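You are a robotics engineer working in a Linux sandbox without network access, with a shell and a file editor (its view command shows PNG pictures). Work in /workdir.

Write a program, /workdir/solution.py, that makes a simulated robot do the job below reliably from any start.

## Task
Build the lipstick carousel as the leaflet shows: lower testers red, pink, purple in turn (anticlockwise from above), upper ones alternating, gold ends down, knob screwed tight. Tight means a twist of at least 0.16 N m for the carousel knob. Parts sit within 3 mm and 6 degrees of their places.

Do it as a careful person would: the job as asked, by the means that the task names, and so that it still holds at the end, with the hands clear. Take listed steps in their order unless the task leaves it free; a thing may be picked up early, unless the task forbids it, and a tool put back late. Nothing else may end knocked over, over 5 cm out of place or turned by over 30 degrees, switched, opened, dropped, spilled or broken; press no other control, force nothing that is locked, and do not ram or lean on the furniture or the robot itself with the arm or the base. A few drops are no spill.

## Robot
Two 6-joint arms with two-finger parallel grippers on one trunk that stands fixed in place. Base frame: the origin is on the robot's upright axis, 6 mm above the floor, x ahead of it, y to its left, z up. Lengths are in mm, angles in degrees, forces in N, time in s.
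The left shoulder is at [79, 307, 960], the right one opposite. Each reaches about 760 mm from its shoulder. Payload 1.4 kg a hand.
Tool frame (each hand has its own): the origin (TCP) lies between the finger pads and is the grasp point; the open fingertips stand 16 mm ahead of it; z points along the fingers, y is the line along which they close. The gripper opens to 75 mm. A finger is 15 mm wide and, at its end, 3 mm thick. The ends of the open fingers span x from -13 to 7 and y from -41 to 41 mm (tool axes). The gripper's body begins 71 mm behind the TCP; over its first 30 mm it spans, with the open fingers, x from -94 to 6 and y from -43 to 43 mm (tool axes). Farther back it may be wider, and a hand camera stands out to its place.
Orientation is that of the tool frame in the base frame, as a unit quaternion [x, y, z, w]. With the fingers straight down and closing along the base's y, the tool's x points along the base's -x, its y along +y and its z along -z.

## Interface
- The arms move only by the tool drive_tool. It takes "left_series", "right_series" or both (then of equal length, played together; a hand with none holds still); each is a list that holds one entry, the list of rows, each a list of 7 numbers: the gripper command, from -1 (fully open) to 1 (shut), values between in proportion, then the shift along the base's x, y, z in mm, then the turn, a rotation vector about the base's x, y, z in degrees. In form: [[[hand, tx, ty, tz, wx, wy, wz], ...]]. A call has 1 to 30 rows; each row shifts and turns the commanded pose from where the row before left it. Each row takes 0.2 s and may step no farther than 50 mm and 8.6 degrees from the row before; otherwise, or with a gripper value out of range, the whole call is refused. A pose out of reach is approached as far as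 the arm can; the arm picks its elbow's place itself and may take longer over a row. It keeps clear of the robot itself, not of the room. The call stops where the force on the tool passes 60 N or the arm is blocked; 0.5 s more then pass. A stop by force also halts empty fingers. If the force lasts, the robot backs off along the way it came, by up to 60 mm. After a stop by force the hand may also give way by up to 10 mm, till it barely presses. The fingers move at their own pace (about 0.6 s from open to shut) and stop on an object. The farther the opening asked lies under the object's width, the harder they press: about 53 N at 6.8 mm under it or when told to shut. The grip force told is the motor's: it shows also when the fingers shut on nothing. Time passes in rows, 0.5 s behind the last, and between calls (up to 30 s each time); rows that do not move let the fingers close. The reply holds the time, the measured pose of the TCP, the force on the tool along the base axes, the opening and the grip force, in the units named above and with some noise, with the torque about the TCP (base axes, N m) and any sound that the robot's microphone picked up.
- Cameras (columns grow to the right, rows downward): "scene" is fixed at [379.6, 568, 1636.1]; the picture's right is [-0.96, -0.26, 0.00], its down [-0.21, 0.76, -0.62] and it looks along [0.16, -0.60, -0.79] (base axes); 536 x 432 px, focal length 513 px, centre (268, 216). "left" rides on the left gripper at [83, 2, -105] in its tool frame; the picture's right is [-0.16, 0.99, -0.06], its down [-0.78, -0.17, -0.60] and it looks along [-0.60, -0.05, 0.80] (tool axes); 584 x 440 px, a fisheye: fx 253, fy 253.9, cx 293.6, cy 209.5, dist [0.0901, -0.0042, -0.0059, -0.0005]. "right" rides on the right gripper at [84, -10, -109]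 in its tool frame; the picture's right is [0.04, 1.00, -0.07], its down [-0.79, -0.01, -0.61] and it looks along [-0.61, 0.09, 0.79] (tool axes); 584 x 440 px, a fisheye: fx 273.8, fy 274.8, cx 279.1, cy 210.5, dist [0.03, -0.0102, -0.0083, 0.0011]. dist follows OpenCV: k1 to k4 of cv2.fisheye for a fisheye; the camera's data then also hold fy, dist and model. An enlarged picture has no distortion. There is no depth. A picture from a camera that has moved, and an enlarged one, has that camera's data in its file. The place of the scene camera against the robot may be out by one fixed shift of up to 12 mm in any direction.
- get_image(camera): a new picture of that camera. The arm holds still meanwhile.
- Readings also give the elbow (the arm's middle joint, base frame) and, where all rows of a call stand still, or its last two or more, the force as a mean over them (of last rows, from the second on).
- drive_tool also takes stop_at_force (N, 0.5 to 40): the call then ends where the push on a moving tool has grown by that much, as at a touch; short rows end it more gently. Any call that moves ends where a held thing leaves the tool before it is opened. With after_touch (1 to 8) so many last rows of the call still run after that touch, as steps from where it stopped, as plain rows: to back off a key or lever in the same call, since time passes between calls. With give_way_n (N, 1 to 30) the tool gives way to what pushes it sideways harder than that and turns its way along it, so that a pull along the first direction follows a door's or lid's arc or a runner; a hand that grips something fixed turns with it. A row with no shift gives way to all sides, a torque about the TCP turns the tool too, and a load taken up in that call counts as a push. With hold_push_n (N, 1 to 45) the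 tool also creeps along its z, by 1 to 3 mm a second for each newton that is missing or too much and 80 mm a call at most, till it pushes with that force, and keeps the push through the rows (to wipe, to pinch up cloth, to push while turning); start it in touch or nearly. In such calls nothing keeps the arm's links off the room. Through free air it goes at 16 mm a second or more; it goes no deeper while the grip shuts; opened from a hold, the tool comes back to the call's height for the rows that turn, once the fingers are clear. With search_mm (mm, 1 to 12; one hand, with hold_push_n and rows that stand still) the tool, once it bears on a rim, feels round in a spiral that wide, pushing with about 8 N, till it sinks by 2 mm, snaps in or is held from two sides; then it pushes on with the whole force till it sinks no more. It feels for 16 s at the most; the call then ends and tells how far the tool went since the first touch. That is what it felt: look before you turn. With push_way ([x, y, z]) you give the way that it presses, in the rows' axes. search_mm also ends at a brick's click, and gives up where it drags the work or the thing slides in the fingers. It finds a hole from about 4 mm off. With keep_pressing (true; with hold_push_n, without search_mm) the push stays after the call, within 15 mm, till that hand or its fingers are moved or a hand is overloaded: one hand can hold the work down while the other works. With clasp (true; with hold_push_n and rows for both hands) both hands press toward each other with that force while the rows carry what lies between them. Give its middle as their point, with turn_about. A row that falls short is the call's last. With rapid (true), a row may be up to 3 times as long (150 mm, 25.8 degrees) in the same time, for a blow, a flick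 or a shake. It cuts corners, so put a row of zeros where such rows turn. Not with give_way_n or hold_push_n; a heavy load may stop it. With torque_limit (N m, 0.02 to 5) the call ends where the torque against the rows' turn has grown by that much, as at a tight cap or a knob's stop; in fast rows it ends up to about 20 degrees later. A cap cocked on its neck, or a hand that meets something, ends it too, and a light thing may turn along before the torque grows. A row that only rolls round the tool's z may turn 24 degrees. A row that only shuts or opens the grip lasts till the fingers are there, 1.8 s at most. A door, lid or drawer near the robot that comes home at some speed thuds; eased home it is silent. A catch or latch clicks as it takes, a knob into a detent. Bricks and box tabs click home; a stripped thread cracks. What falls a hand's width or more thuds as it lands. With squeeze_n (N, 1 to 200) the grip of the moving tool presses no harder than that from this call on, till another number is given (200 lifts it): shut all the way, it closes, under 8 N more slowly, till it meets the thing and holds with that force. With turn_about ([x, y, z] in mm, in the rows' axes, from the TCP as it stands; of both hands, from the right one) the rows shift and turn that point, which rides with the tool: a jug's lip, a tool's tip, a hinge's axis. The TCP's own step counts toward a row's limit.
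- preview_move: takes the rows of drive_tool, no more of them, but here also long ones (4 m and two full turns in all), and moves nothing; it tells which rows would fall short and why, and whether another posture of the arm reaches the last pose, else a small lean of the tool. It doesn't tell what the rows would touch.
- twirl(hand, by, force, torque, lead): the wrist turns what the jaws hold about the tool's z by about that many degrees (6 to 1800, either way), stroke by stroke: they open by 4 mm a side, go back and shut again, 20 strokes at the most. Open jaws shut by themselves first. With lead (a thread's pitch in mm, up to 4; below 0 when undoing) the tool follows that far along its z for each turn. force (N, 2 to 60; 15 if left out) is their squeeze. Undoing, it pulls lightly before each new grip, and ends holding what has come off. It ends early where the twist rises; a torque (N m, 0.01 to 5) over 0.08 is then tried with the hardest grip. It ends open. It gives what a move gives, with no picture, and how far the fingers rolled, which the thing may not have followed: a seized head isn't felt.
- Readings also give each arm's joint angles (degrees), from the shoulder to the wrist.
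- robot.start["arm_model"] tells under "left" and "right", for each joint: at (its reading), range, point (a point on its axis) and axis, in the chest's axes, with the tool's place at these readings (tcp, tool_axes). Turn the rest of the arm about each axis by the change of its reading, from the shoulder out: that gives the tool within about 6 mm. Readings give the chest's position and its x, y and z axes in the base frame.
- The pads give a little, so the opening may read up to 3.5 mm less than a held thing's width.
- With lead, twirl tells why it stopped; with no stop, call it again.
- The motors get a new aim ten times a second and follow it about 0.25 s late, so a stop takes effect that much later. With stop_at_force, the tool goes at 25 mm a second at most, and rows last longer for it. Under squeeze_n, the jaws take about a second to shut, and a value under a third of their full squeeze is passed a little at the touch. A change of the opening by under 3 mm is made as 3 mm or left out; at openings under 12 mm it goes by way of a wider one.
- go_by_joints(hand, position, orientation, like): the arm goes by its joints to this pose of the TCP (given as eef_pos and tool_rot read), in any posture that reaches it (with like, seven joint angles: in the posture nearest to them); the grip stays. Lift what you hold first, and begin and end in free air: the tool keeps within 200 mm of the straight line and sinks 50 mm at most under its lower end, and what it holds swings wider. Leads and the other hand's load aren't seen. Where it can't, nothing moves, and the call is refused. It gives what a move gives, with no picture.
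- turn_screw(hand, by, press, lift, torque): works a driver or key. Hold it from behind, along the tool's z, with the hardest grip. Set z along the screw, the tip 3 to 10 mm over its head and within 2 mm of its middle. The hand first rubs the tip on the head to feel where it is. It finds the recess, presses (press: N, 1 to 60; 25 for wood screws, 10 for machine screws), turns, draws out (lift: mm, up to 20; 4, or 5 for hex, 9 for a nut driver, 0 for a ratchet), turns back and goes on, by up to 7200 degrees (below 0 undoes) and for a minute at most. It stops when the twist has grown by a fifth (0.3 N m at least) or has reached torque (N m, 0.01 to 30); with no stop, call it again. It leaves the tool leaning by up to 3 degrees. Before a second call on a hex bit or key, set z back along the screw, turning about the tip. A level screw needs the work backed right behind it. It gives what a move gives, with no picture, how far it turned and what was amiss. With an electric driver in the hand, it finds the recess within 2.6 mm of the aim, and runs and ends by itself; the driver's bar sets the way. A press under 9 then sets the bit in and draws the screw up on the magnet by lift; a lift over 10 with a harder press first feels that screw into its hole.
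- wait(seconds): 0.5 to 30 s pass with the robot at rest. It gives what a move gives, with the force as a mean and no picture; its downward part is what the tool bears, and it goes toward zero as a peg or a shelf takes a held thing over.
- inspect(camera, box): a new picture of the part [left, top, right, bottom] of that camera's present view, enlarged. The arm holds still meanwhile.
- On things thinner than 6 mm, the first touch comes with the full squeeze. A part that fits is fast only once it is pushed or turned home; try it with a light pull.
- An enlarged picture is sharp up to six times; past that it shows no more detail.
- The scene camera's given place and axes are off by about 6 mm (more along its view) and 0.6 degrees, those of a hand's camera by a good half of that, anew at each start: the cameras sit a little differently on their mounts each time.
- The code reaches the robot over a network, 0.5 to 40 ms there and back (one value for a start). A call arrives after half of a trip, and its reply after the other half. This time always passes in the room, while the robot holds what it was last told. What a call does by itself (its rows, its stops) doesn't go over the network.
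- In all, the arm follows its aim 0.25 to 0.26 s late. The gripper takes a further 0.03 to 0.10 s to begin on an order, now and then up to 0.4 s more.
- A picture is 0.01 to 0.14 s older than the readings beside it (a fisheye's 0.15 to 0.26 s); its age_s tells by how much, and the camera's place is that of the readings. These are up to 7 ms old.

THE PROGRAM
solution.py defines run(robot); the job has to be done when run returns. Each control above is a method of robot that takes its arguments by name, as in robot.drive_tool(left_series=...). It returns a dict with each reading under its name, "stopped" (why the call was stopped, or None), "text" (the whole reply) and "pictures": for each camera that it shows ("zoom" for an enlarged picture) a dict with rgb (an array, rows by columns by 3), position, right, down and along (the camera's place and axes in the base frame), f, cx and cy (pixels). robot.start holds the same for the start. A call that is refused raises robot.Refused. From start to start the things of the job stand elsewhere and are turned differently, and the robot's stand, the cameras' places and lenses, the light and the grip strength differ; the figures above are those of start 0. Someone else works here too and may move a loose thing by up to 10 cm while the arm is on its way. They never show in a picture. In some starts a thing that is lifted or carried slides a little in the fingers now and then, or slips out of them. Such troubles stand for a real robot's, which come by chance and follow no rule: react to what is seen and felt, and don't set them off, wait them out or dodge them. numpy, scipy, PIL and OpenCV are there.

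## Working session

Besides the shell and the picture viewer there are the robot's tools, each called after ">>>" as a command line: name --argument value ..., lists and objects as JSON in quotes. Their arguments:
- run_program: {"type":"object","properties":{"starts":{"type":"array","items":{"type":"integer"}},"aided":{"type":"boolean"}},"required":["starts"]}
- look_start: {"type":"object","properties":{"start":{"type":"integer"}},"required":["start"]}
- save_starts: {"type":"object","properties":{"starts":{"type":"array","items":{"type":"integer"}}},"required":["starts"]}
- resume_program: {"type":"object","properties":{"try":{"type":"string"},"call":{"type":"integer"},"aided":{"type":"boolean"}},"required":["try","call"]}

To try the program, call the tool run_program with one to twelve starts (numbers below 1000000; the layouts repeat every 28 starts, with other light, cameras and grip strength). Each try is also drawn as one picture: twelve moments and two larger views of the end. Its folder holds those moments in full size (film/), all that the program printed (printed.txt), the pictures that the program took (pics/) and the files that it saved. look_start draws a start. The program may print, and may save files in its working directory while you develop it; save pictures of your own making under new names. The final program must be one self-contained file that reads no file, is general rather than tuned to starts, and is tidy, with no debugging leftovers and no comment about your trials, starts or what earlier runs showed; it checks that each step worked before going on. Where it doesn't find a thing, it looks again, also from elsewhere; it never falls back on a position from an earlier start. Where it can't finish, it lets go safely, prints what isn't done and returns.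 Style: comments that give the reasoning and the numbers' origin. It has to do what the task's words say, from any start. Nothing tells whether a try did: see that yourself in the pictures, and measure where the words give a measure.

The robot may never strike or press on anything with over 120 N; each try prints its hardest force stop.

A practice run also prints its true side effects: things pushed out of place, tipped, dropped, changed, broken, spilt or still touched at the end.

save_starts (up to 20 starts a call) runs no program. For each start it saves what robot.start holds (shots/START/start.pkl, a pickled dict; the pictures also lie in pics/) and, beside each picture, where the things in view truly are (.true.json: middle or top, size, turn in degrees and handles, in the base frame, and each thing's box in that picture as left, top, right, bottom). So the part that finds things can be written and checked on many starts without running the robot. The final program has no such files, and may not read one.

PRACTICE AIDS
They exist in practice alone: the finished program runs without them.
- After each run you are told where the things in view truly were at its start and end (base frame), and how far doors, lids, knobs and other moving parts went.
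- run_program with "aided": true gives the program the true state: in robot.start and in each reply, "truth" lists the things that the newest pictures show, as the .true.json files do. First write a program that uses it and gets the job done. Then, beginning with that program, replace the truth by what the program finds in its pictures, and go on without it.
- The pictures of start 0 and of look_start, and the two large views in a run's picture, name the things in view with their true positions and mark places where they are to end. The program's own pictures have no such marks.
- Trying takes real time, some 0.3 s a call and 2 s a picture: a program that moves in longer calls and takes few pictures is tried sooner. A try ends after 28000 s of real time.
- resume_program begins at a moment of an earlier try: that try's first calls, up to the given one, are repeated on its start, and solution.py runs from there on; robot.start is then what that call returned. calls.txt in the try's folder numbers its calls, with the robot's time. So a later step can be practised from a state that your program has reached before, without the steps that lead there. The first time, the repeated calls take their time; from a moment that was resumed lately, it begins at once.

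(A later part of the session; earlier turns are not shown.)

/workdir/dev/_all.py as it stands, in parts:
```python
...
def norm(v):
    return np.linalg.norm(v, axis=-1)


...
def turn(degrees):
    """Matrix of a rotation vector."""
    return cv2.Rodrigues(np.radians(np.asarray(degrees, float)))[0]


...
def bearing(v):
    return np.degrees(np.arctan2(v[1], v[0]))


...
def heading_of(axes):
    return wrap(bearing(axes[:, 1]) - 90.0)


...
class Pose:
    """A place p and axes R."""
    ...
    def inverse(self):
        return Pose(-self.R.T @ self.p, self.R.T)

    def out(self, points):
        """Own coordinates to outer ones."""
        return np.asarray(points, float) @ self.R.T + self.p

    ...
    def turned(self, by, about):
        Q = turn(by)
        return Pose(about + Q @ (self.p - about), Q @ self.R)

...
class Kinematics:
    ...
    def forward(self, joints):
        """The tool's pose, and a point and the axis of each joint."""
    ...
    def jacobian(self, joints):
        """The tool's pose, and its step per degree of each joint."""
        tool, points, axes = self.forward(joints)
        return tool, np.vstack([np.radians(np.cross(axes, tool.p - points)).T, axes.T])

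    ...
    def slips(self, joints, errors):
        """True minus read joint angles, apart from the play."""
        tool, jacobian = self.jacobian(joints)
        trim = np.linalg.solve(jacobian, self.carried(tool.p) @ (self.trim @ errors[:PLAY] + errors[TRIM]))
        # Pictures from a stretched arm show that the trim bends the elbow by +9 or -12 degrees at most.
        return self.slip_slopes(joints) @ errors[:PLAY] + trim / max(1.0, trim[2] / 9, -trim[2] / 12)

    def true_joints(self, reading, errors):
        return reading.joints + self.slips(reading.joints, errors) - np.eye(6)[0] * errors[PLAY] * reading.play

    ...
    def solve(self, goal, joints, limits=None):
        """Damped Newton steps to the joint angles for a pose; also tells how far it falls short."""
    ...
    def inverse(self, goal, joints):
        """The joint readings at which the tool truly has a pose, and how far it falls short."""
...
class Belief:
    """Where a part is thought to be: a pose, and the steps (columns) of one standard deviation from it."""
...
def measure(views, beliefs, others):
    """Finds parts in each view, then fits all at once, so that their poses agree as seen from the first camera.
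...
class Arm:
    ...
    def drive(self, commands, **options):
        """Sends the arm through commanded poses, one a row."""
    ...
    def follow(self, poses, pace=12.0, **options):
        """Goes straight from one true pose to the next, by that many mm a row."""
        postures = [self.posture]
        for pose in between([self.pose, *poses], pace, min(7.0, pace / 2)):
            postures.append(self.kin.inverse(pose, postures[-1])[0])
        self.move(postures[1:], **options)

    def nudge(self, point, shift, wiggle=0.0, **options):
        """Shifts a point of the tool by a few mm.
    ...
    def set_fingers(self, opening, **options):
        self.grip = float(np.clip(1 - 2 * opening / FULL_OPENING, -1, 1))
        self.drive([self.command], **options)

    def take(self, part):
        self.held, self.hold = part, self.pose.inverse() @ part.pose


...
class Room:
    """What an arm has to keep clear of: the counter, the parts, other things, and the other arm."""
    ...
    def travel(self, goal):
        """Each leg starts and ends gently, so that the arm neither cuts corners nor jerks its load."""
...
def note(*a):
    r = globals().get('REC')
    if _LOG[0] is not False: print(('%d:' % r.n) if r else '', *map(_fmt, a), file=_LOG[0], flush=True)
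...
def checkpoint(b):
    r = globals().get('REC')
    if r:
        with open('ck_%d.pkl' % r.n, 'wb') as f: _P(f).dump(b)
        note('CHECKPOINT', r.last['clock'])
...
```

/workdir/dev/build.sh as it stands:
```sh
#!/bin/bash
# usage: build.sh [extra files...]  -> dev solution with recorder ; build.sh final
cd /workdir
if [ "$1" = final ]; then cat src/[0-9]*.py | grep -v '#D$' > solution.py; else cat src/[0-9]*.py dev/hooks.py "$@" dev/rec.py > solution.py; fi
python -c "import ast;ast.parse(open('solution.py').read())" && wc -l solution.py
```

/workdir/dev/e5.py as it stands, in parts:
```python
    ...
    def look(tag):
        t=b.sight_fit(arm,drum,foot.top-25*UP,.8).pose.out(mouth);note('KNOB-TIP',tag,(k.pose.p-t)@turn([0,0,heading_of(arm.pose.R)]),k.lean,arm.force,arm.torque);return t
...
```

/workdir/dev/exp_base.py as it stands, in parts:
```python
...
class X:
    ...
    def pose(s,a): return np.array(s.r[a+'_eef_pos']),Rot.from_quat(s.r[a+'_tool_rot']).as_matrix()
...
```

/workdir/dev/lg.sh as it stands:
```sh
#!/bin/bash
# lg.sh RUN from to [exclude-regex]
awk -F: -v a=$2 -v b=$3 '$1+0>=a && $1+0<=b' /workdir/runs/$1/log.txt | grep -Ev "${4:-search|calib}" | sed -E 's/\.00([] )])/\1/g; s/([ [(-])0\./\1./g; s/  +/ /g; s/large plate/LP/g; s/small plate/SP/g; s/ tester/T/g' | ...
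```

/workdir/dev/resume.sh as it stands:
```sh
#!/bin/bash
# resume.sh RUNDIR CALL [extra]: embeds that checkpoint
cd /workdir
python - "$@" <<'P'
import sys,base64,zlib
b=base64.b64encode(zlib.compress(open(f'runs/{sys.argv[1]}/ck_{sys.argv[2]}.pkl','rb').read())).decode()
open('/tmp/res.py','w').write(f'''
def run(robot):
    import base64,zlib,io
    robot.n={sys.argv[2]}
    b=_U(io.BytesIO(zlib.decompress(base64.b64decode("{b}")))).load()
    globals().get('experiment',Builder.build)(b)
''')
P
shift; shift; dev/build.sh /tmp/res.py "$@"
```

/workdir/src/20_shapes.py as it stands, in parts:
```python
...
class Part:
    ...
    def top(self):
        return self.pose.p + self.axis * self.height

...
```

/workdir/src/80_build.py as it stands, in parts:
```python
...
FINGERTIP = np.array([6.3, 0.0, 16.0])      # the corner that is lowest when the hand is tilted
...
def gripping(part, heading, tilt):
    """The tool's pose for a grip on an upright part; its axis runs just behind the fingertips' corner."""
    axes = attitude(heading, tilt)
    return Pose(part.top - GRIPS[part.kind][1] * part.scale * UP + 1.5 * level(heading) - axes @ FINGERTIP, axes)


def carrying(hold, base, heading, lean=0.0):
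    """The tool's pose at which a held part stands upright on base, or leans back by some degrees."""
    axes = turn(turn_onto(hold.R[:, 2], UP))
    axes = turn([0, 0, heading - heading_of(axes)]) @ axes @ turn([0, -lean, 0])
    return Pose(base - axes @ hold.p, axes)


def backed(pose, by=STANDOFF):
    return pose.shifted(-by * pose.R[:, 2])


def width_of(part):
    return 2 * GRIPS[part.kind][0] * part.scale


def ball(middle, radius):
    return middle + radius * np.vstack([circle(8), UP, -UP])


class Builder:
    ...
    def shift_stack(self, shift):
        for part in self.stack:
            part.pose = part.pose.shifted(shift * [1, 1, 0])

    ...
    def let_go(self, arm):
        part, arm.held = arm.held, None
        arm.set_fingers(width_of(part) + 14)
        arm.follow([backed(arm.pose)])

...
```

View /tmp/a.png

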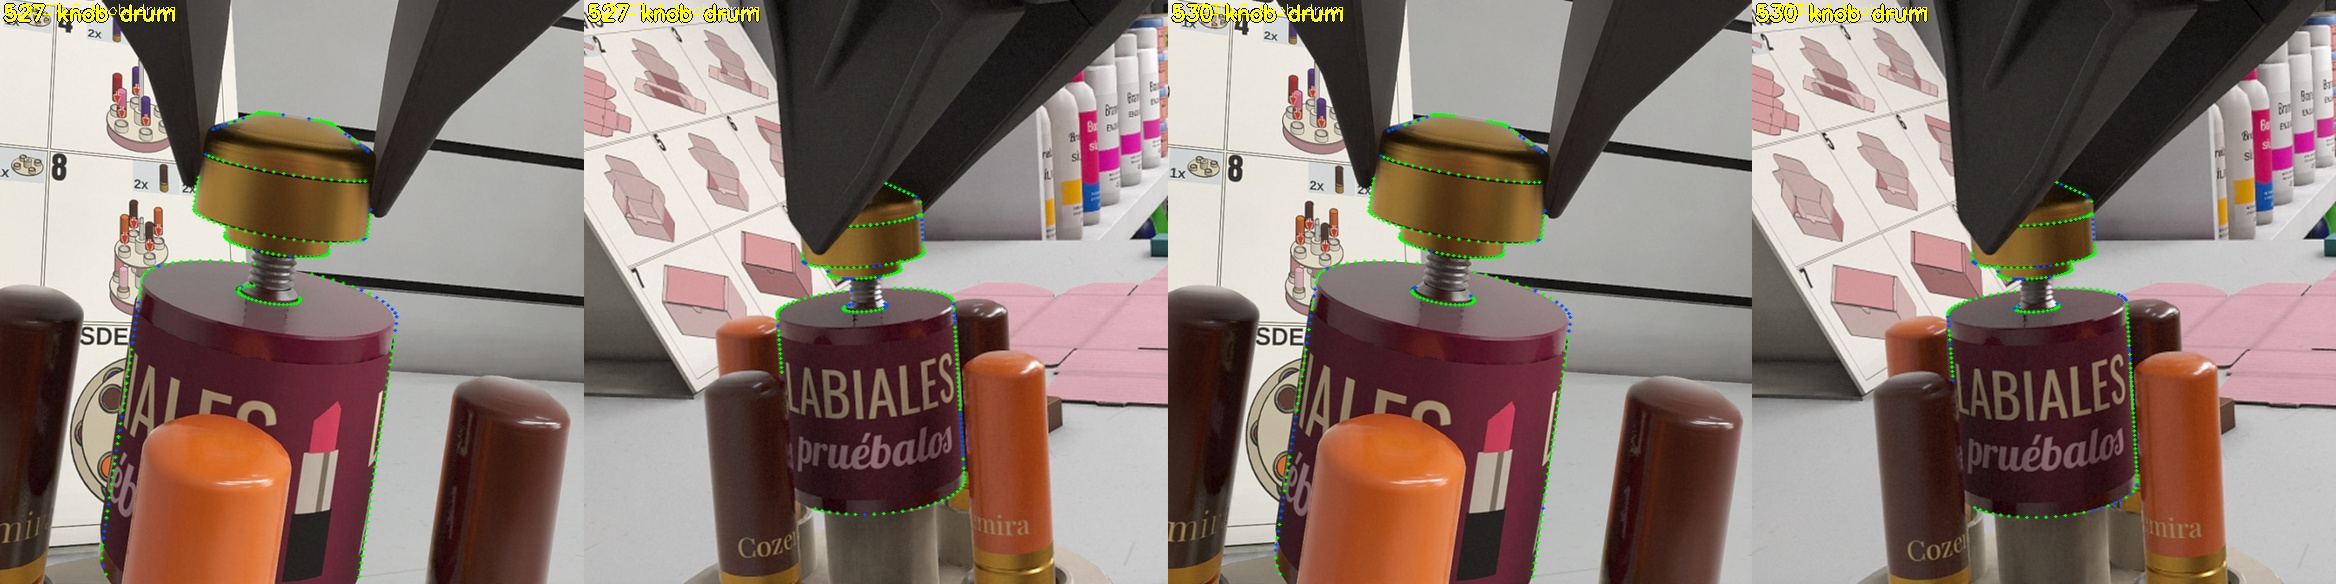

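```bash
cd /workdir/dev && tail -2 ../runs/016_start30/calls.txt; cat > e6.py <<'E'

def experiment(b):
    B=b.bench;foot=b.foot;drum=b.stack[-1];arm=B.right;k=arm.held;h0=bearing(foot.pose.p-arm.kin.shoulder);tilt=50
    Room(B,arm.other).travel(backed(arm.other.pose,80))
    hs=np.linspace(h0+52,h0-52,16);end=k.pose.p
    for stroke in range(40):
        arm.held=None;arm.set_fingers(width_of(k)+14);k.pose=Pose(k.pose.p)
        arm.follow([gripping(k,h,tilt) for h in hs[-2::-1]],14)
        for _ in range(3):
            view=arm.look(ball(drum.top,40))
            t=measure([view],{k:Belief(k.pose,2,1,.3),drum:Belief(drum.pose,2,1,.3)},B.parts);k.pose=Pose(t[k].pose.p);b.shift_stack(t[drum].pose.p-drum.pose.p)
            miss=gripping(k,hs[0],tilt).out(FINGERTIP)-arm.pose.out(FINGERTIP);note('GAP',stroke,k.pose.p-t[drum].top,'miss',miss@turn([0,0,hs[0]]))
            if norm(miss)<2.2:break
            arm.nudge(arm.pose.p,miss)
        if k.pose.p[2]-t[drum].top[2]<1.5:checkpoint(b)
        arm.set_fingers(0,squeeze_n=25);arm.take(k);start=k.pose.p
        try: arm.follow([carrying(arm.hold,start+s*(end-start)*[1,1,0],h) for s,h in zip(np.linspace(0,1,16)[1:],hs[1:])],14,free=False,torque_limit=.25)
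        except Stopped: break
        finally: note('END',stroke,arm.pose,arm.force,100*arm.torque,[(t['centre'],t['yaw']) for t in REC.last['truth'] if t['name'] in('carousel knob','carousel foot')])
        end=k.pose.p
    note(REC.last['text'])
    checkpoint(b);b.let_go(arm)
E
./resume.sh 016_start30 527 dev/e6.py
```

```text
529 610.9 s inspect
530 610.9 s inspect
1857 solution.py
```

>>> resume_program --try "016_start30" --call 527 --aided true

```text
start 30: the program ran to its end; ended at 1087 s after 250 calls; force stops 0; side effects: none; picture: runs/017_start30/film.png
truly, at the start (base frame, mm): carousel foot middle [503.0, 19.0, 848.0], turned -93.0 degrees; thrust ring middle [667.0, 116.0, 751.0], turned -97.0 degrees; thrust ring middle [613.0, 353.0, 751.0], turned -111.0 degrees; large carousel plate middle [468.0, 250.0, 764.0], turned -94.0 degrees; spacer tube middle [528.0, 338.0, 770.0], turned -60.0 degrees; small carousel plate middle [620.0, 257.0, 764.0], turned -70.0 degrees; sign drum middle [636.0, -178.0, 768.0], turned -78.0 degrees; red lipstick tester middle [446.0, -219.0, 783.0], turned -154.0 degrees; pink lipstick tester middle [493.0, -186.0, 783.0], turned 86.0 degrees; purple lipstick tester middle [461.0, -103.0, 783.0], turned 140.0 degrees; red lipstick tester middle [504.0, -108.0, 783.0], turned -50.0 degrees; pink lipstick tester middle [456.0, -141.0, 783.0], turned -81.0 degrees; purple lipstick tester middle [483.0, -263.0, 783.0], turned 169.0 degrees; orange lipstick tester middle [499.0, -147.0, 783.0], turned 123.0 degrees; brown lipstick tester middle [451.0, -180.0, 783.0], turned 27.0 degrees; orange lipstick tester middle [440.0, -257.0, 783.0], turned 31.0 degrees
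truly, at the end (base frame, mm): carousel foot middle [484.0, 73.0, 848.0], turned 38.0 degrees; large carousel plate middle [484.0, 73.0, 789.0], turned -115.0 degrees; spacer tube middle [484.0, 73.0, 828.0], turned 62.0 degrees; small carousel plate middle [484.0, 73.0, 877.0], turned -102.0 degrees; sign drum middle [484.0, 72.0, 915.0], turned -17.0 degrees; red lipstick tester middle [436.0, 69.0, 808.0], turned -127.0 degrees; pink lipstick tester middle [505.0, 117.0, 808.0], turned -35.0 degrees; purple lipstick tester middle [512.0, 33.0, 808.0], turned -82.0 degrees; red lipstick tester middle [533.0, 77.0, 808.0], turned 101.0 degrees; pink lipstick tester middle [463.0, 29.0, 808.0], turned -52.0 degrees; purple lipstick tester middle [457.0, 113.0, 808.0], turned 122.0 degrees; orange lipstick tester middle [505.0, 40.0, 896.0], turned -77.0 degrees; brown lipstick tester middle [451.0, 53.0, 896.0], turned 44.0 degrees; orange lipstick tester middle [464.0, 107.0, 896.0], turned -24.0 degrees; brown lipstick tester middle [518.0, 94.0, 896.0], turned -132.0 degrees; carousel knob middle [484.0, 73.0, 948.0], turned 167.0 degrees
calls 777 real 1689 cpu 20 clock 1086.7
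```

```bash
cd /workdir && W=150 dev/lg.sh 017_start30 497 960 'search|calib|TRUTH|meas|finds|move'; grep -A32 "STOP" runs/017_start30/log.txt | grep -v "^left\|^chest"
```

```text
531: GAP 0 [-.78 -1.18 8.53] miss [-2.11 -.46 -1.37]
533: GAP 0 [-.47 .13 8.21] miss [-.40 .13 -3.15]
535: GAP 0 [-.85 -1.12 8.52] miss [.56 -1.19 1.14]
537: END 0 <[497.4 23.8 961.6] h-15.9 t49.4> [1.60 1.30 .50] [7 -4 3] (((505 21 848) -94) ((505 21 954) 133))
540: GAP 1 [-.70 -1.27 8.14] miss [-.73 -.91 1.30]
542: END 1 <[498.9 23.7 960. ] h-16.0 t50.1> [-.30 -1.80 .20] [1 6 4] (((505 21 848) -94) ((505 21 954) 29))
545: GAP 2 [-.48 .46 7.49] miss [-1.44 -.09 1.84]
547: GAP 2 [-.92 -1.26 7.86] miss [1.02 -.81 1.22]
549: END 2 <[497.6 24.4 960.4] h-16.2 t49.2> [-1.20 -1.30 -.10] [3 -13 0] (((505 21 848) -94) ((505 21 953) -75))
552: GAP 3 [-.86 -1.34 7.48] miss [-1.24 -.21 .73]
554: END 3 <[499.2 23.8 959.3] h-15.5 t49.9> [-.10 -.80 .40] [12 4 3] (((505 22 848) -94) ((505 22 953) -179))
557: GAP 4 [-.81 -.90 7.21] miss [-1.58 -.64 1.20]
559: END 4 <[499.5 24. 960.5] h-15.8 t50.0> [-.20 -1.20 .60] [4 12 2] (((505 22 848) -94) ((505 22 953) 78))
562: GAP 5 [-.94 -1.34 6.81] miss [-2.46 -.90 1.13]
564: GAP 5 [-.97 -1.31 6.85] miss [-.44 -.29 -.40]
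566: END 5 <[497.6 24.9 961.3] h-15.8 t49.2> [-.30 -.90 1.20] [-1 -6 1] (((505 22 848) -94) ((505 22 952) -26))
569: GAP 6 [-.57 .65 6.14] miss [-.64 -1.03 2.26]
571: GAP 6 [-1.02 -1.11 6.45] miss [.70 -.15 -1.81]
573: END 6 <[497.7 25.3 962.4] h-15.6 t49.8> [-.60 -1.20 -.30] [-6 -5 2] (((505 22 848) -94) ((505 22 952) -129))
576: GAP 7 [-.94 -1.22 6.15] miss [-1.13 -.36 -.29]
578: END 7 <[499.6 24.9 959.2] h-15.6 t50.1> [0 -.40 0] [3 -4 -1] (((506 22 848) -94) ((506 22 952) 127))
581: GAP 8 [-.97 -1.39 5.83] miss [-1.68 -1.19 1.62]
583: GAP 8 [-.67 .07 5.54] miss [1.12 -.71 1.58]
585: END 8 <[498.9 25.7 961. ] h-16.2 t49.0> [-.70 -3.20 -.40] [25 -11 0] (((506 23 848) -94) ((506 23 951) 24))
588: GAP 9 [-.89 -1.20 5.48] miss [-2.53 -.21 -2.62]
590: GAP 9 [-.92 -1.29 5.50] miss [.16 -.22 .28]
592: END 9 <[499. 25.5 958.6] h-15.9 t49.1> [-.60 -1.10 -.20] [11 8 1] (((506 23 848) -94) ((506 23 951) -80))
595: GAP 10 [-.90 -1.18 5.12] miss [-2.94 .79 -.26]
597: GAP 10 [-.95 -1.25 5.13] miss [1.31 -2.16 .82]
599: GAP 10 [-.91 -1.23 5.15] miss [.36 -.23 -.11]
601: END 10 <[500.7 25.8 960.9] h-16.1 t49.3> [-.40 -.70 -.60] [14 -16 5] (((507 23 848) -94) ((507 23 951) 176))
604: GAP 11 [-.90 -1.17 4.84] miss [-3.38 .21 -.50]
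606: GAP 11 [-.73 -.11 4.61] miss [1.11 -.85 -1.83]
608: GAP 11 [-.86 -1.21 4.80] miss [-.26 1.18 .38]
610: END 11 <[501. 25.7 957.1] h-16.0 t49.5> [.30 -1.20 -.10] [6 -2 -1] (((507 23 848) -94) ((507 23 950) 72))
613: GAP 12 [-.87 -1.20 4.44] miss [-2.27 .35 1.47]
615: GAP 12 [-.97 -1.45 4.50] miss [.38 -.39 3.01]
617: GAP 12 [-.92 -1.40 4.50] miss [-.01 .26 .78]
619: END 12 <[500.8 26.1 960.2] h-15.9 t49.8> [.50 -1.50 0] [4 -3 3] (((507 23 848) -94) ((507 23 950) -31))
622: GAP 13 [-.49 1.26 3.73] miss [-1.28 -1.22 .68]
624: END 13 <[501.4 25.9 958.7] h-15.7 t50.0> [.40 -2.20 .20] [6 10 2] (((507 23 848) -94) ((507 23 950) -135))
627: GAP 14 [-.92 -1.17 3.83] miss [-1.35 -.94 -.37]
629: END 14 <[501.7 25.8 958.1] h-15.8 t50.2> [-1.90 -2.60 -.20] [8 5 4] (((507 23 848) -95) ((507 24 949) 121))
632: GAP 15 [-.91 -1.31 3.50] miss [-1.68 -1.04 .58]
634: END 15 <[501.6 25.5 956.9] h-15.8 t49.7> [-2.90 -3.60 .30] [14 -20 5] (((507 24 848) -95) ((507 24 949) 18))
637: GAP 16 [-.83 -1.19 3.15] miss [-.71 -1.02 .74]
639: END 16 <[501.2 27.1 956.7] h-15.7 t49.9> [.60 -1.50 -.10] [-2 2 0] (((508 25 848) -95) ((508 25 949) -86))
642: GAP 17 [-.86 -1.30 2.83] miss [-1.88 -1.22 .61]
644: GAP 17 [-.88 -1.01 2.77] miss [.56 .74 -1.52]
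646: END 17 <[500.1 27.6 956.9] h-15.7 t49.6> [.10 -.40 .90] [1 15 4] (((508 25 848) -95) ((508 25 948) 171))
649: GAP 18 [-.82 -1.10 2.43] miss [-1 -.74 2.75]
651: GAP 18 [-.92 -1.22 2.47] miss [-.03 -1.25 1.83]
653: GAP 18 [-.87 -1.01 2.41] miss [-.78 .31 -.97]
655: END 18 <[502. 27.9 957.8] h-15.8 t49.9> [-1 -1.10 0] [2 3 1] (((508 25 848) -95) ((508 25 948) 67))
658: GAP 19 [-.81 -.90 2.11] miss [-1.36 .14 -.12]
660: END 19 <[501.3 30.2 957.2] h-15.1 t49.7> [-1 -1.20 .10] [5 -5 12] (((507 28 848) -166) ((507 28 948) -36))
663: GAP 20 [-.86 -.13 1.91] miss [-1.03 -.52 -1.04]
665: END 20 <[498.9 31.5 956.7] h-15.3 t49.3> [0 -.80 -.20] [-20 9 11] (((504 30 848) 91) ((504 30 948) -139))
668: GAP 21 [.06 -.37 1.92] miss [-1.35 .72 -1.06]
670: END 21 <[496.2 33.4 955.6] h-15.3 t49.4> [-2.50 -4 .20] [18 3 18] (((502 31 848) -12) ((502 31 948) 118))
673: GAP 22 [-.27 -.31 1.85] miss [-1.05 -.14 .10]
675: END 22 <[494.9 33. 956.8] h-15.9 t49.3> [.50 1.90 .20] [10 -10 7] (((499 33 848) -115) ((499 33 948) 15))
678: GAP 23 [-.53 -.69 2.02] miss [-.64 1.39 -1.20]
680: END 23 <[494.2 35.1 957. ] h-15.5 t49.3> [-.90 -.60 .30] [9 -5 6] (((500 33 848) 142) ((500 33 948) -89))
683: GAP 24 [.25 -.07 2] miss [-.55 .44 -.60]
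685: END 24 <[493.4 38.6 956.7] h-15.5 t49.5> [-.50 -1.50 0] [5 0 11] (((499 37 848) 39) ((499 37 948) 168))
688: GAP 25 [.47 2.16 1.53] miss [-.47 -.11 .33]
690: END 25 <[491.7 40.7 956.6] h-15.4 t49.3> [-2.70 -2.50 .10] [14 -13 7] (((498 39 848) -65) ((498 39 948) 65))
693: GAP 26 [-.14 -.25 1.89] miss [-1.67 -.94 .29]
695: END 26 <[491.7 42.7 956.7] h-15.3 t49.5> [-1.70 -1.30 .40] [11 -4 10] (((497 41 848) -168) ((497 41 948) -38))
698: GAP 27 [-.32 .85 1.83] miss [-1.56 -.47 -.45]
700: END 27 <[489.5 44.9 957.5] h-15.4 t49.3> [-2.50 -3.90 .10] [13 1 16] (((495 43 848) 89) ((495 43 948) -141))
703: GAP 28 [.95 -.31 1.94] miss [-1.91 -.22 .90]
705: END 28 <[490.1 46.7 955.3] h-15.4 t49.3> [-1.30 -2.90 -1.20] [6 -10 12] (((494 45 848) -13) ((494 45 948) 116))
708: GAP 29 [-.40 -.87 1.86] miss [-1.41 .58 -.49]
710: END 29 <[488.2 48.9 953.5] h-15.4 t49.2> [.20 -1.60 .50] [0 0 13] (((493 47 848) -116) ((493 47 948) 13))
713: GAP 30 [-.45 -.53 1.99] miss [-1.64 -.67 .02]
715: END 30 <[487.8 51.2 953.9] h-15.1 t49.1> [-1.40 -.80 -.40] [1 -6 9] (((492 49 848) 141) ((492 49 948) -90))
718: GAP 31 [.31 -.08 1.98] miss [-1.65 .19 .16]
720: END 31 <[487.6 54.2 956.1] h-15.3 t49.6> [-1.70 -1.50 -.50] [8 -13 14] (((492 52 848) 38) ((492 52 948) 167))
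723: GAP 32 [.66 -.86 1.93] miss [-2.92 -.21 .49]
725: GAP 32 [.62 -.85 1.98] miss [-.16 .20 -1.93]
727: END 32 <[483.4 56.3 958.1] h-15.2 t48.8> [-.50 -2.30 -1] [-3 5 11] (((491 53 848) -64) ((491 53 948) 64))
730: GAP 33 [-.22 -1.07 2.03] miss [-2.36 -.28 1.41]
732: GAP 33 [-.42 -.98 2.06] miss [2.19 -.29 2.40]
734: GAP 33 [-.14 .68 1.73] miss [-.78 3.01 -7.32]
737: END 33 <[484.1 56.5 950. ] h-16.2 t48.8> [.30 -.80 .30] [-3 -4 2] (((491 53 848) -64) ((491 53 948) 64))
740: GAP 34 [.37 -.99 1.82] miss [-1.87 -.97 3.87]
742: GAP 34 [.33 -1.20 2.05] miss [.43 -.87 1.82]
744: END 34 <[483.9 60.5 956.8] h-15.7 t49.2> [-1.10 -1.10 -.20] [18 -14 11] (((490 58 848) -168) ((490 58 948) -39))
747: GAP 35 [-.17 -.20 1.90] miss [-2.13 .11 1.61]
749: GAP 35 [-.59 .37 1.92] miss [.11 .57 2.39]
751: GAP 35 [-.43 2.13 1.52] miss [-.14 -.24 1.34]
753: END 35 <[484.1 63.4 958.6] h-15.3 t49.6> [-1.10 -2.80 -1.40] [0 1 9] (((490 61 848) 90) ((490 61 948) -142))
756: GAP 36 [.31 .08 1.98] miss [-1.36 -.21 -.19]
758: END 36 <[484.1 66.7 954.5] h-15.2 t49.0> [-.90 -1.20 .40] [6 -3 12] (((488 65 848) -13) ((488 65 948) 115))
761: GAP 37 [.67 -.15 1.71] miss [-1.48 -.15 -1.03]
763: END 37 <[481.7 69.6 958.5] h-15.4 t49.0> [-.80 -2.50 -.50] [9 -7 12] (((486 68 848) -116) ((486 68 948) 12))
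766: GAP 38 [-.38 -.87 1.95] miss [-1.47 1.27 -2.14]
768: GAP 38 [-.26 -1.08 2.04] miss [-.14 .65 -.77]
770: END 38 <[479.2 72.9 956.6] h-15.1 t48.4> [-1.20 -2.10 .40] [7 -8 8] (((486 70 848) 141) ((486 70 948) -90))
773: GAP 39 [-.22 -.08 1.96] miss [-.54 -.51 -1.01]
775: END 39 <[479.2 74.7 957. ] h-15.4 t49.3> [0 -2.10 .50] [0 0 11] (((484 73 848) 38) ((484 73 948) 167))
775: clock: 1083.8
775: CHECKPOINT 1083.80
```

```bash
cd /workdir/dev && sed -n 545,556p ../runs/017_start30/calls.txt | tr '\n' ';'; cat > e7.py <<'E'

def experiment(b):
    B=b.bench;foot=b.foot;drum=b.stack[-1];arm=B.right;k=arm.held;h0=bearing(foot.pose.p-arm.kin.shoulder);tilt=42
    tr=lambda:[(t['centre'],t['yaw'],t['tilt']) for t in REC.last['truth'] if t['name'] in('carousel knob','carousel foot')]
    arm.held=None;arm.set_fingers(width_of(k)+14);k.pose=Pose(k.pose.p)
    arm.follow([gripping(k,h,tilt) for h in np.linspace(-15,h0+15,8)[1:]],14)
    for _ in range(3):
        view=arm.look(ball(drum.top,40))
        t=measure([view],{k:Belief(k.pose,2,1,.3),drum:Belief(drum.pose,2,1,.3)},B.parts);k.pose=Pose(t[k].pose.p);b.shift_stack(t[drum].pose.p-drum.pose.p)
        miss=gripping(k,h0+15,tilt).out(FINGERTIP)-arm.pose.out(FINGERTIP)
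        if norm(miss)<2.2:break
        arm.nudge(arm.pose.p,miss)
    arm.set_fingers(0,squeeze_n=40);arm.take(k);checkpoint(b)
    q=arm.reading.joints.copy();J=arm.kin.jacobian(arm.kin.true_joints(arm.reading,arm.kin.errors))[1];K=np.radians([80,80,80,10,10,10])
    dq=-np.degrees(J[2])/1000/K;note('dq',dq,arm.pose);f0=0
    for f in(1,2,3,4,6,8,10,6,3,0):
        arm.drive([arm.kin.forward(q+dq*x)[0] for x in[*np.linspace(f0,f,4)[1:],f,f]]);f0=f
        Jr=arm.kin.jacobian(arm.reading.joints)[1]
        note(f,arm.pose,'F',arm.force,'T',arm.torque,'lag',q+dq*f-arm.reading.joints,'tau',np.degrees(Jr[:3]).T@arm.force/1000+Jr[3:].T@arm.torque,tr())
        if norm(arm.kin.forward(q)[0].p-arm.kin.forward(arm.reading.joints)[0].p)>15:break
E
./resume.sh 017_start30 775 dev/e7.py
```

```text
545 641.9 s inspect;546 643.0 s drive_tool;547 643.0 s inspect;548 644.7 s drive_tool;549 648.4 s drive_tool;550 649.4 s drive_tool;551 653.3 s drive_tool;552 653.3 s inspect;553 655.0 s drive_tool;554 658.8 s drive_tool;555 659.7 s drive_tool;556 663.5 s drive_tool;1855 solution.py
```

>>> resume_program --try "017_start30" --call 775 --aided true

```text
start 30: the program ran to its end; ended at 1111 s after 16 calls; force stops 0; side effects: lc knob is still touched; picture: runs/018_start30/film.png
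truly, at the start (base frame, mm): carousel foot middle [503.0, 19.0, 848.0], turned -93.0 degrees; thrust ring middle [667.0, 116.0, 751.0], turned -97.0 degrees; thrust ring middle [613.0, 353.0, 751.0], turned -111.0 degrees; large carousel plate middle [468.0, 250.0, 764.0], turned -94.0 degrees; spacer tube middle [528.0, 338.0, 770.0], turned -60.0 degrees; small carousel plate middle [620.0, 257.0, 764.0], turned -70.0 degrees; sign drum middle [636.0, -178.0, 768.0], turned -78.0 degrees; red lipstick tester middle [446.0, -219.0, 783.0], turned -154.0 degrees; pink lipstick tester middle [493.0, -186.0, 783.0], turned 86.0 degrees; purple lipstick tester middle [461.0, -103.0, 783.0], turned 140.0 degrees; red lipstick tester middle [504.0, -108.0, 783.0], turned -50.0 degrees; pink lipstick tester middle [456.0, -141.0, 783.0], turned -81.0 degrees; purple lipstick tester middle [483.0, -263.0, 783.0], turned 169.0 degrees; orange lipstick tester middle [499.0, -147.0, 783.0], turned 123.0 degrees; brown lipstick tester middle [451.0, -180.0, 783.0], turned 27.0 degrees; orange lipstick tester middle [440.0, -257.0, 783.0], turned 31.0 degrees
truly, at the end (base frame, mm): carousel foot middle [484.0, 73.0, 848.0], turned 38.0 degrees; large carousel plate middle [484.0, 73.0, 789.0], turned -115.0 degrees; spacer tube middle [484.0, 73.0, 828.0], turned 62.0 degrees; small carousel plate middle [484.0, 73.0, 877.0], turned -102.0 degrees; sign drum middle [484.0, 72.0, 915.0], turned -17.0 degrees; red lipstick tester middle [436.0, 69.0, 808.0], turned -127.0 degrees; purple lipstick tester middle [512.0, 33.0, 808.0], turned -82.0 degrees; red lipstick tester middle [533.0, 77.0, 808.0], turned 101.0 degrees; pink lipstick tester middle [463.0, 29.0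, 808.0], turned -52.0 degrees; purple lipstick tester middle [457.0, 113.0, 808.0], turned 122.0 degrees; orange lipstick tester middle [505.0, 40.0, 896.0], turned -77.0 degrees; brown lipstick tester middle [451.0, 53.0, 896.0], turned 44.0 degrees; orange lipstick tester middle [464.0, 107.0, 896.0], turned -24.0 degrees; brown lipstick tester middle [518.0, 94.0, 896.0], turned -132.0 degrees; carousel knob middle [484.0, 73.0, 948.0], turned 167.0 degrees; lipstick holder middle [470.0, -184.0, 756.0], turned -98.0 degrees
calls 791 real 93 cpu 4 clock 1110.5
```

```bash
cd /workdir && W=250 dev/lg.sh 018_start30 497 960 'search|calib|TRUTH|meas|finds|move'
```

```text
781: CHECKPOINT 1094.70
781: dq [-0 .39 .27 .68 .10 -0] <[481.2 68.1 956.1] h56.0 t40.8>
782: 1 <[481.1 68.4 955.9] h56.1 t40.8> F [.10 -1 2.60] T [-.06 .01 -.02] lag [.06 .35 .27 .70 .21 -0] tau [-.48 -1.37 -.85 -.19 .12 -.03] (((484 73 848) 38 0) ((484 73 948) 167 0))
783: 2 <[481.2 68.3 955.7] h56.2 t40.8> F [-.30 .40 3.60] T [-.03 .01 -.04] lag [-0 .72 .53 1.39 .30 .10] tau [.24 -1.92 -1.37 -.46 -.11 .04] (((484 73 848) 38 0) ((484 73 948) 167 0))
784: 3 <[481. 68.2 955.2] h56.2 t40.8> F [-.80 .10 2.70] T [-.01 .02 -.04] lag [.03 1.14 .63 2.18 .42 .10] tau [.30 -1.45 -.91 -.23 -.14 .07] (((484 73 848) 38 0) ((484 73 948) 167 0))
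785: 4 <[480.9 68.1 955.1] h56.1 t40.7> F [.10 -.60 2.90] T [0 -.09 -.07] lag [.10 1.43 1.08 2.65 .60 -0] tau [-.36 -1.64 -1.13 -.40 .11 -.02] (((484 73 848) 38 0) ((484 73 948) 167 0))
786: 6 <[480.9 67.7 954.1] h56.1 t40.6> F [-.40 1.40 7.20] T [-.06 .01 -.04] lag [0 2.22 1.39 4.18 .70 -0] tau [.69 -3.85 -2.86 -1.04 -.29 .06] (((484 73 848) 38 0) ((484 73 948) 167 0))
787: 8 <[480.7 67.6 953.1] h56.1 t40.4> F [-.80 -2 7.20] T [.06 -.08 -.01] lag [-.04 2.84 2.03 5.37 .92 -.01] tau [-.54 -4.01 -2.49 -.68 0 -.04] (((484 73 848) 38 0) ((484 73 948) 167 0))
788: 10 <[480.3 67.5 952.4] h56.1 t40.2> F [-2 -1.50 9.10] T [.07 -.11 -.10] lag [.01 3.41 2.86 6.33 1.20 -0] tau [.03 -5.07 -3.12 -.83 -.17 .07] (((484 73 848) 38 0) ((484 73 948) 167 0))
789: 6 <[480.8 67.7 954. ] h56.1 t40.5> F [.20 -.40 5.60] T [.01 .05 -.04] lag [-.08 2.11 1.61 3.91 .73 -.01] tau [-.28 -3 -2.11 -.70 -.04 .05] (((484 73 848) 38 0) ((484 73 948) 167 0))
790: 3 <[480.9 68.2 955.2] h56.1 t40.5> F [-1.20 -.80 2.60] T [.05 -.05 0] lag [.05 .85 1.23 1.58 .51 -0] tau [.12 -1.49 -.78 -.13 -.11 .01] (((484 73 848) 38 0) ((484 73 948) 167 0))
791: 0 <[481.1 68.3 956.5] h56.1 t40.8> F [-.20 -.20 2.10] T [.03 .06 .01] lag [.04 -.07 .20 -.17 .21 -0] tau [0 -1.11 -.73 -.20 -.09 .04] (((484 73 848) 38 0) ((484 73 948) 167 0))
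```

```bash
cd /workdir/dev && cat > e7.py <<'E'

def experiment(b):
    B=b.bench;foot=b.foot;drum=b.stack[-1];arm=B.right;k=arm.held
    tr=lambda:[(t['centre'],t['yaw'],t['tilt']) for t in REC.last['truth'] if t['name'] in('carousel knob','carousel foot')]
    K=np.radians([80,80,75,9,10,10]);base=k.pose.p;h=heading_of(arm.pose.R);P=arm.pose
    def cmd(a,f):
        q=arm.kin.inverse(P.turned([0,0,-a],base),arm.posture)[0];J=arm.kin.jacobian(q+arm.kin.slips(q,arm.kin.errors))[1]
        return q-f*np.degrees(J[2])/1000/K
    last=(0,0)
    for now in[(0,6),(0,12)]+[(a,12) for a in(2,4,6,8,10,13,16,20,25,30,35,40,50)]+[(50,18),(55,18),(60,18),(70,18),(68,8),(66,0)]:
        qs=[cmd(*x) for x in[*np.linspace(last,now,5)[1:],now,now]];last=now
        arm.drive([arm.kin.forward(q)[0] for q in qs])
        Jr=arm.kin.jacobian(arm.reading.joints)[1];lag=qs[-1]-arm.reading.joints;w=np.linalg.solve(np.vstack([np.degrees(Jr[:3])/1000,Jr[3:]]).T,-K*lag)
        note(now,arm.pose,'F',arm.force,'T',arm.torque,'w',w,tr(),[l for l in REC.last['text'].split('\n') if 'sound' in l or 'heard' in l])
E
./resume.sh 018_start30 781 dev/e7.py
```

```text
1849 solution.py
```

>>> resume_program --try "018_start30" --call 781 --aided true

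```text
start 30: the program ran to its end; ended at 1135 s after 21 calls; force stops 0; side effects: lc knob is still touched; picture: runs/019_start30/film.png
truly, at the start (base frame, mm): carousel foot middle [503.0, 19.0, 848.0], turned -93.0 degrees; thrust ring middle [667.0, 116.0, 751.0], turned -97.0 degrees; thrust ring middle [613.0, 353.0, 751.0], turned -111.0 degrees; large carousel plate middle [468.0, 250.0, 764.0], turned -94.0 degrees; spacer tube middle [528.0, 338.0, 770.0], turned -60.0 degrees; small carousel plate middle [620.0, 257.0, 764.0], turned -70.0 degrees; sign drum middle [636.0, -178.0, 768.0], turned -78.0 degrees; red lipstick tester middle [446.0, -219.0, 783.0], turned -154.0 degrees; pink lipstick tester middle [493.0, -186.0, 783.0], turned 86.0 degrees; purple lipstick tester middle [461.0, -103.0, 783.0], turned 140.0 degrees; red lipstick tester middle [504.0, -108.0, 783.0], turned -50.0 degrees; pink lipstick tester middle [456.0, -141.0, 783.0], turned -81.0 degrees; purple lipstick tester middle [483.0, -263.0, 783.0], turned 169.0 degrees; orange lipstick tester middle [499.0, -147.0, 783.0], turned 123.0 degrees; brown lipstick tester middle [451.0, -180.0, 783.0], turned 27.0 degrees; orange lipstick tester middle [440.0, -257.0, 783.0], turned 31.0 degrees
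truly, at the end (base frame, mm): carousel foot middle [482.0, 71.0, 848.0], turned -19.0 degrees; large carousel plate middle [482.0, 71.0, 789.0], turned -171.0 degrees; spacer tube middle [482.0, 71.0, 828.0], turned 6.0 degrees; small carousel plate middle [482.0, 71.0, 877.0], turned -159.0 degrees; sign drum middle [482.0, 71.0, 915.0], turned -74.0 degrees; red lipstick tester middle [452.0, 110.0, 808.0], turned 176.0 degrees; pink lipstick tester middle [530.0, 78.0, 808.0], turned -91.0 degrees; purple lipstick tester middle [464.0, 26.0, 808.0], turned -138.0 degrees; red lipstick tester middle [513.0, 33.0, 808.0], turned 44.0 degrees; pink lipstick tester middle [434.0, 65.0, 808.0], turned -108.0 degrees; purple lipstick tester middle [501.0, 117.0, 808.0], turned 65.0 degrees; orange lipstick tester middle [466.0, 36.0, 896.0], turned -134.0 degrees; brown lipstick tester middle [447.0, 88.0, 896.0], turned -13.0 degrees; orange lipstick tester middle [499.0, 107.0, 896.0], turned -80.0 degrees; brown lipstick tester middle [518.0, 55.0, 896.0], turned 171.0 degrees; carousel knob middle [482.0, 71.0, 948.0], turned 101.0 degrees
calls 802 real 224 cpu 4 clock 1134.7
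```

```bash
cd /workdir && W=250 dev/lg.sh 019_start30 497 960 'search|calib|TRUTH|meas|finds|move'
```

```text
782: (0 6) <[480.8 67.8 954.2] h56.0 t40.6> F [-.10 .10 6.10] T [.01 .08 -.05] w [-.49 -.56 5.40 .10 -.09 -.01] (((484 73 848) 38 0) ((484 73 948) 167 0)) ()
783: (0 12) <[479.4 67. 951. ] h56.1 t39.8> F [.10 .50 10.70] T [.06 -.07 -.10] w [3.20 2.31 12.95 -.81 .87 .21] (((484 73 848) 38 0) ((484 73 948) 167 0)) ()
784: (2 12) <[479.7 66.4 951.2] h55.3 t40.1> F [.60 .20 12.10] T [.06 .06 .16] w [1.66 -.21 11.79 -.19 .41 .43] (((484 73 848) 38 0) ((484 73 948) 166 0)) ()
785: (4 12) <[479. 66.9 951.1] h53.7 t40.2> F [2 .90 10.90] T [-.04 .05 .10] w [-.11 -1.78 10.81 .28 -.03 .41] (((484 73 848) 38 0) ((484 73 948) 165 0)) ()
786: (6 12) <[478.7 67.2 951. ] h51.8 t39.9> F [-.30 -.50 11.90] T [.07 -.02 .08] w [3.90 1.33 12.89 -.65 .97 .62] (((484 73 848) 38 0) ((484 73 948) 163 0)) ()
787: (8 12) <[478.3 67.5 951. ] h49.4 t40.0> F [.20 -.20 12] T [.08 .09 .21] w [1.10 -.20 11.63 -.13 .31 .36] (((484 73 848) 38 0) ((484 73 948) 160 0)) ()
788: (10 12) <[478.4 67.6 951. ] h47.6 t39.9> F [.10 -.70 12.20] T [.09 -.07 .09] w [3.31 1.21 12.68 -.56 .85 .49] (((484 73 848) 38 0) ((484 73 948) 159 0)) ()
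789: (13 12) <[477.6 67.5 951. ] h44.9 t39.9> F [-.10 -.30 12.40] T [.10 .01 .22] w [-.51 -2.24 10.72 .37 -.12 .45] (((484 72 848) 36 0) ((484 72 948) 156 0)) ()
790: (16 12) <[476.6 68.1 950.9] h42.1 t39.6> F [-.90 -.60 10.40] T [.06 -.09 .14] w [.97 -.92 11.64 -.01 .30 .50] (((483 73 848) 34 0) ((483 73 948) 153 0)) ()
791: (20 12) <[476.3 68.1 951. ] h38.1 t39.6> F [.10 .10 12] T [.03 -.07 .21] w [-1.23 -3.08 10.54 .55 -.27 .51] (((482 73 848) 30 0) ((482 73 948) 149 0)) ()
792: (25 12) <[475.5 68.1 950.8] h33.2 t39.5> F [-.10 .20 11.20] T [.04 -.09 .14] w [-5.03 -6.88 8.46 1.50 -1.31 .61] (((482 73 848) 25 0) ((482 73 948) 145 0)) ()
793: (30 12) <[474.7 69.3 951. ] h28.0 t39.5> F [-.50 -1.30 10.80] T [.08 -.02 .18] w [-5.49 -6.78 8.38 1.49 -1.43 .61] (((481 73 848) 20 0) ((481 73 948) 140 0)) ()
794: (35 12) <[475. 70. 950.7] h22.9 t39.3> F [-.30 -1.30 11.70] T [.06 -.07 .18] w [-1.88 -3.27 10.26 .62 -.44 .50] (((481 74 848) 15 0) ((481 74 948) 135 0)) ()
795: (40 12) <[474.8 70.7 951. ] h18.0 t39.4> F [.30 -.30 9.80] T [-.04 .01 .14] w [-7.63 -9.83 6.70 2.17 -2.19 .97] (((481 74 848) 10 0) ((481 74 948) 130 0)) ()
796: (50 12) <[475.4 72.4 951.3] h7.6 t39.4> F [-.70 -.60 11.10] T [.03 -.11 .20] w [-7.35 -9.96 6.55 2.15 -2.22 1.18] (((481 74 848) 0 0) ((481 74 948) 119 0)) ()
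797: (50 18) <[473.8 72.5 948.4] h7.6 t38.9> F [1.30 1.40 16.80] T [-.05 .01 .10] w [-5.21 -6.92 13.69 1.46 -1.48 .82] (((481 74 848) -1 0) ((481 74 948) 119 0)) ()
798: (55 18) <[473.9 73.5 948.9] h3.0 t38.9> F [-1 -2.10 15.90] T [.06 -.16 .24] w [-10.78 -14.53 9.78 3.11 -3.35 1.76] (((481 74 848) -5 0) ((481 74 948) 115 0)) ()
799: (60 18) <[474.6 74.8 948.8] h-2.1 t38.8> F [-1.50 -1.20 15.40] T [.02 -.09 .20] w [-4.40 -6.72 13.73 1.36 -1.37 1.03] (((481 75 848) -10 0) ((481 75 948) 110 0)) ()
800: (70 18) <[474.2 73.7 949.3] h-11.5 t39.9> F [-.30 -.90 14.70] T [-.20 0 .20] w [-27.91 -39.52 -4.24 8.19 -9.37 5.65] (((481 71 848) -19 0) ((481 71 948) 101 0)) ()
801: (68 8) <[476.1 74. 953.1] h-11.5 t40.7> F [-3 -1.40 6.90] T [.14 -.11 -.02] w [-7.68 -9.32 2.19 1.92 -2.42 1.27] (((481 71 848) -19 0) ((481 71 948) 101 0)) ()
802: (66 0) <[477.5 73.9 956.4] h-10.8 t41.2> F [-.60 0 1.50] T [.11 -.02 -.05] w [-42.89 -57.60 -32.17 12.06 -14.29 7.68] (((482 71 848) -19 0) ((482 71 948) 101 0)) ()
```

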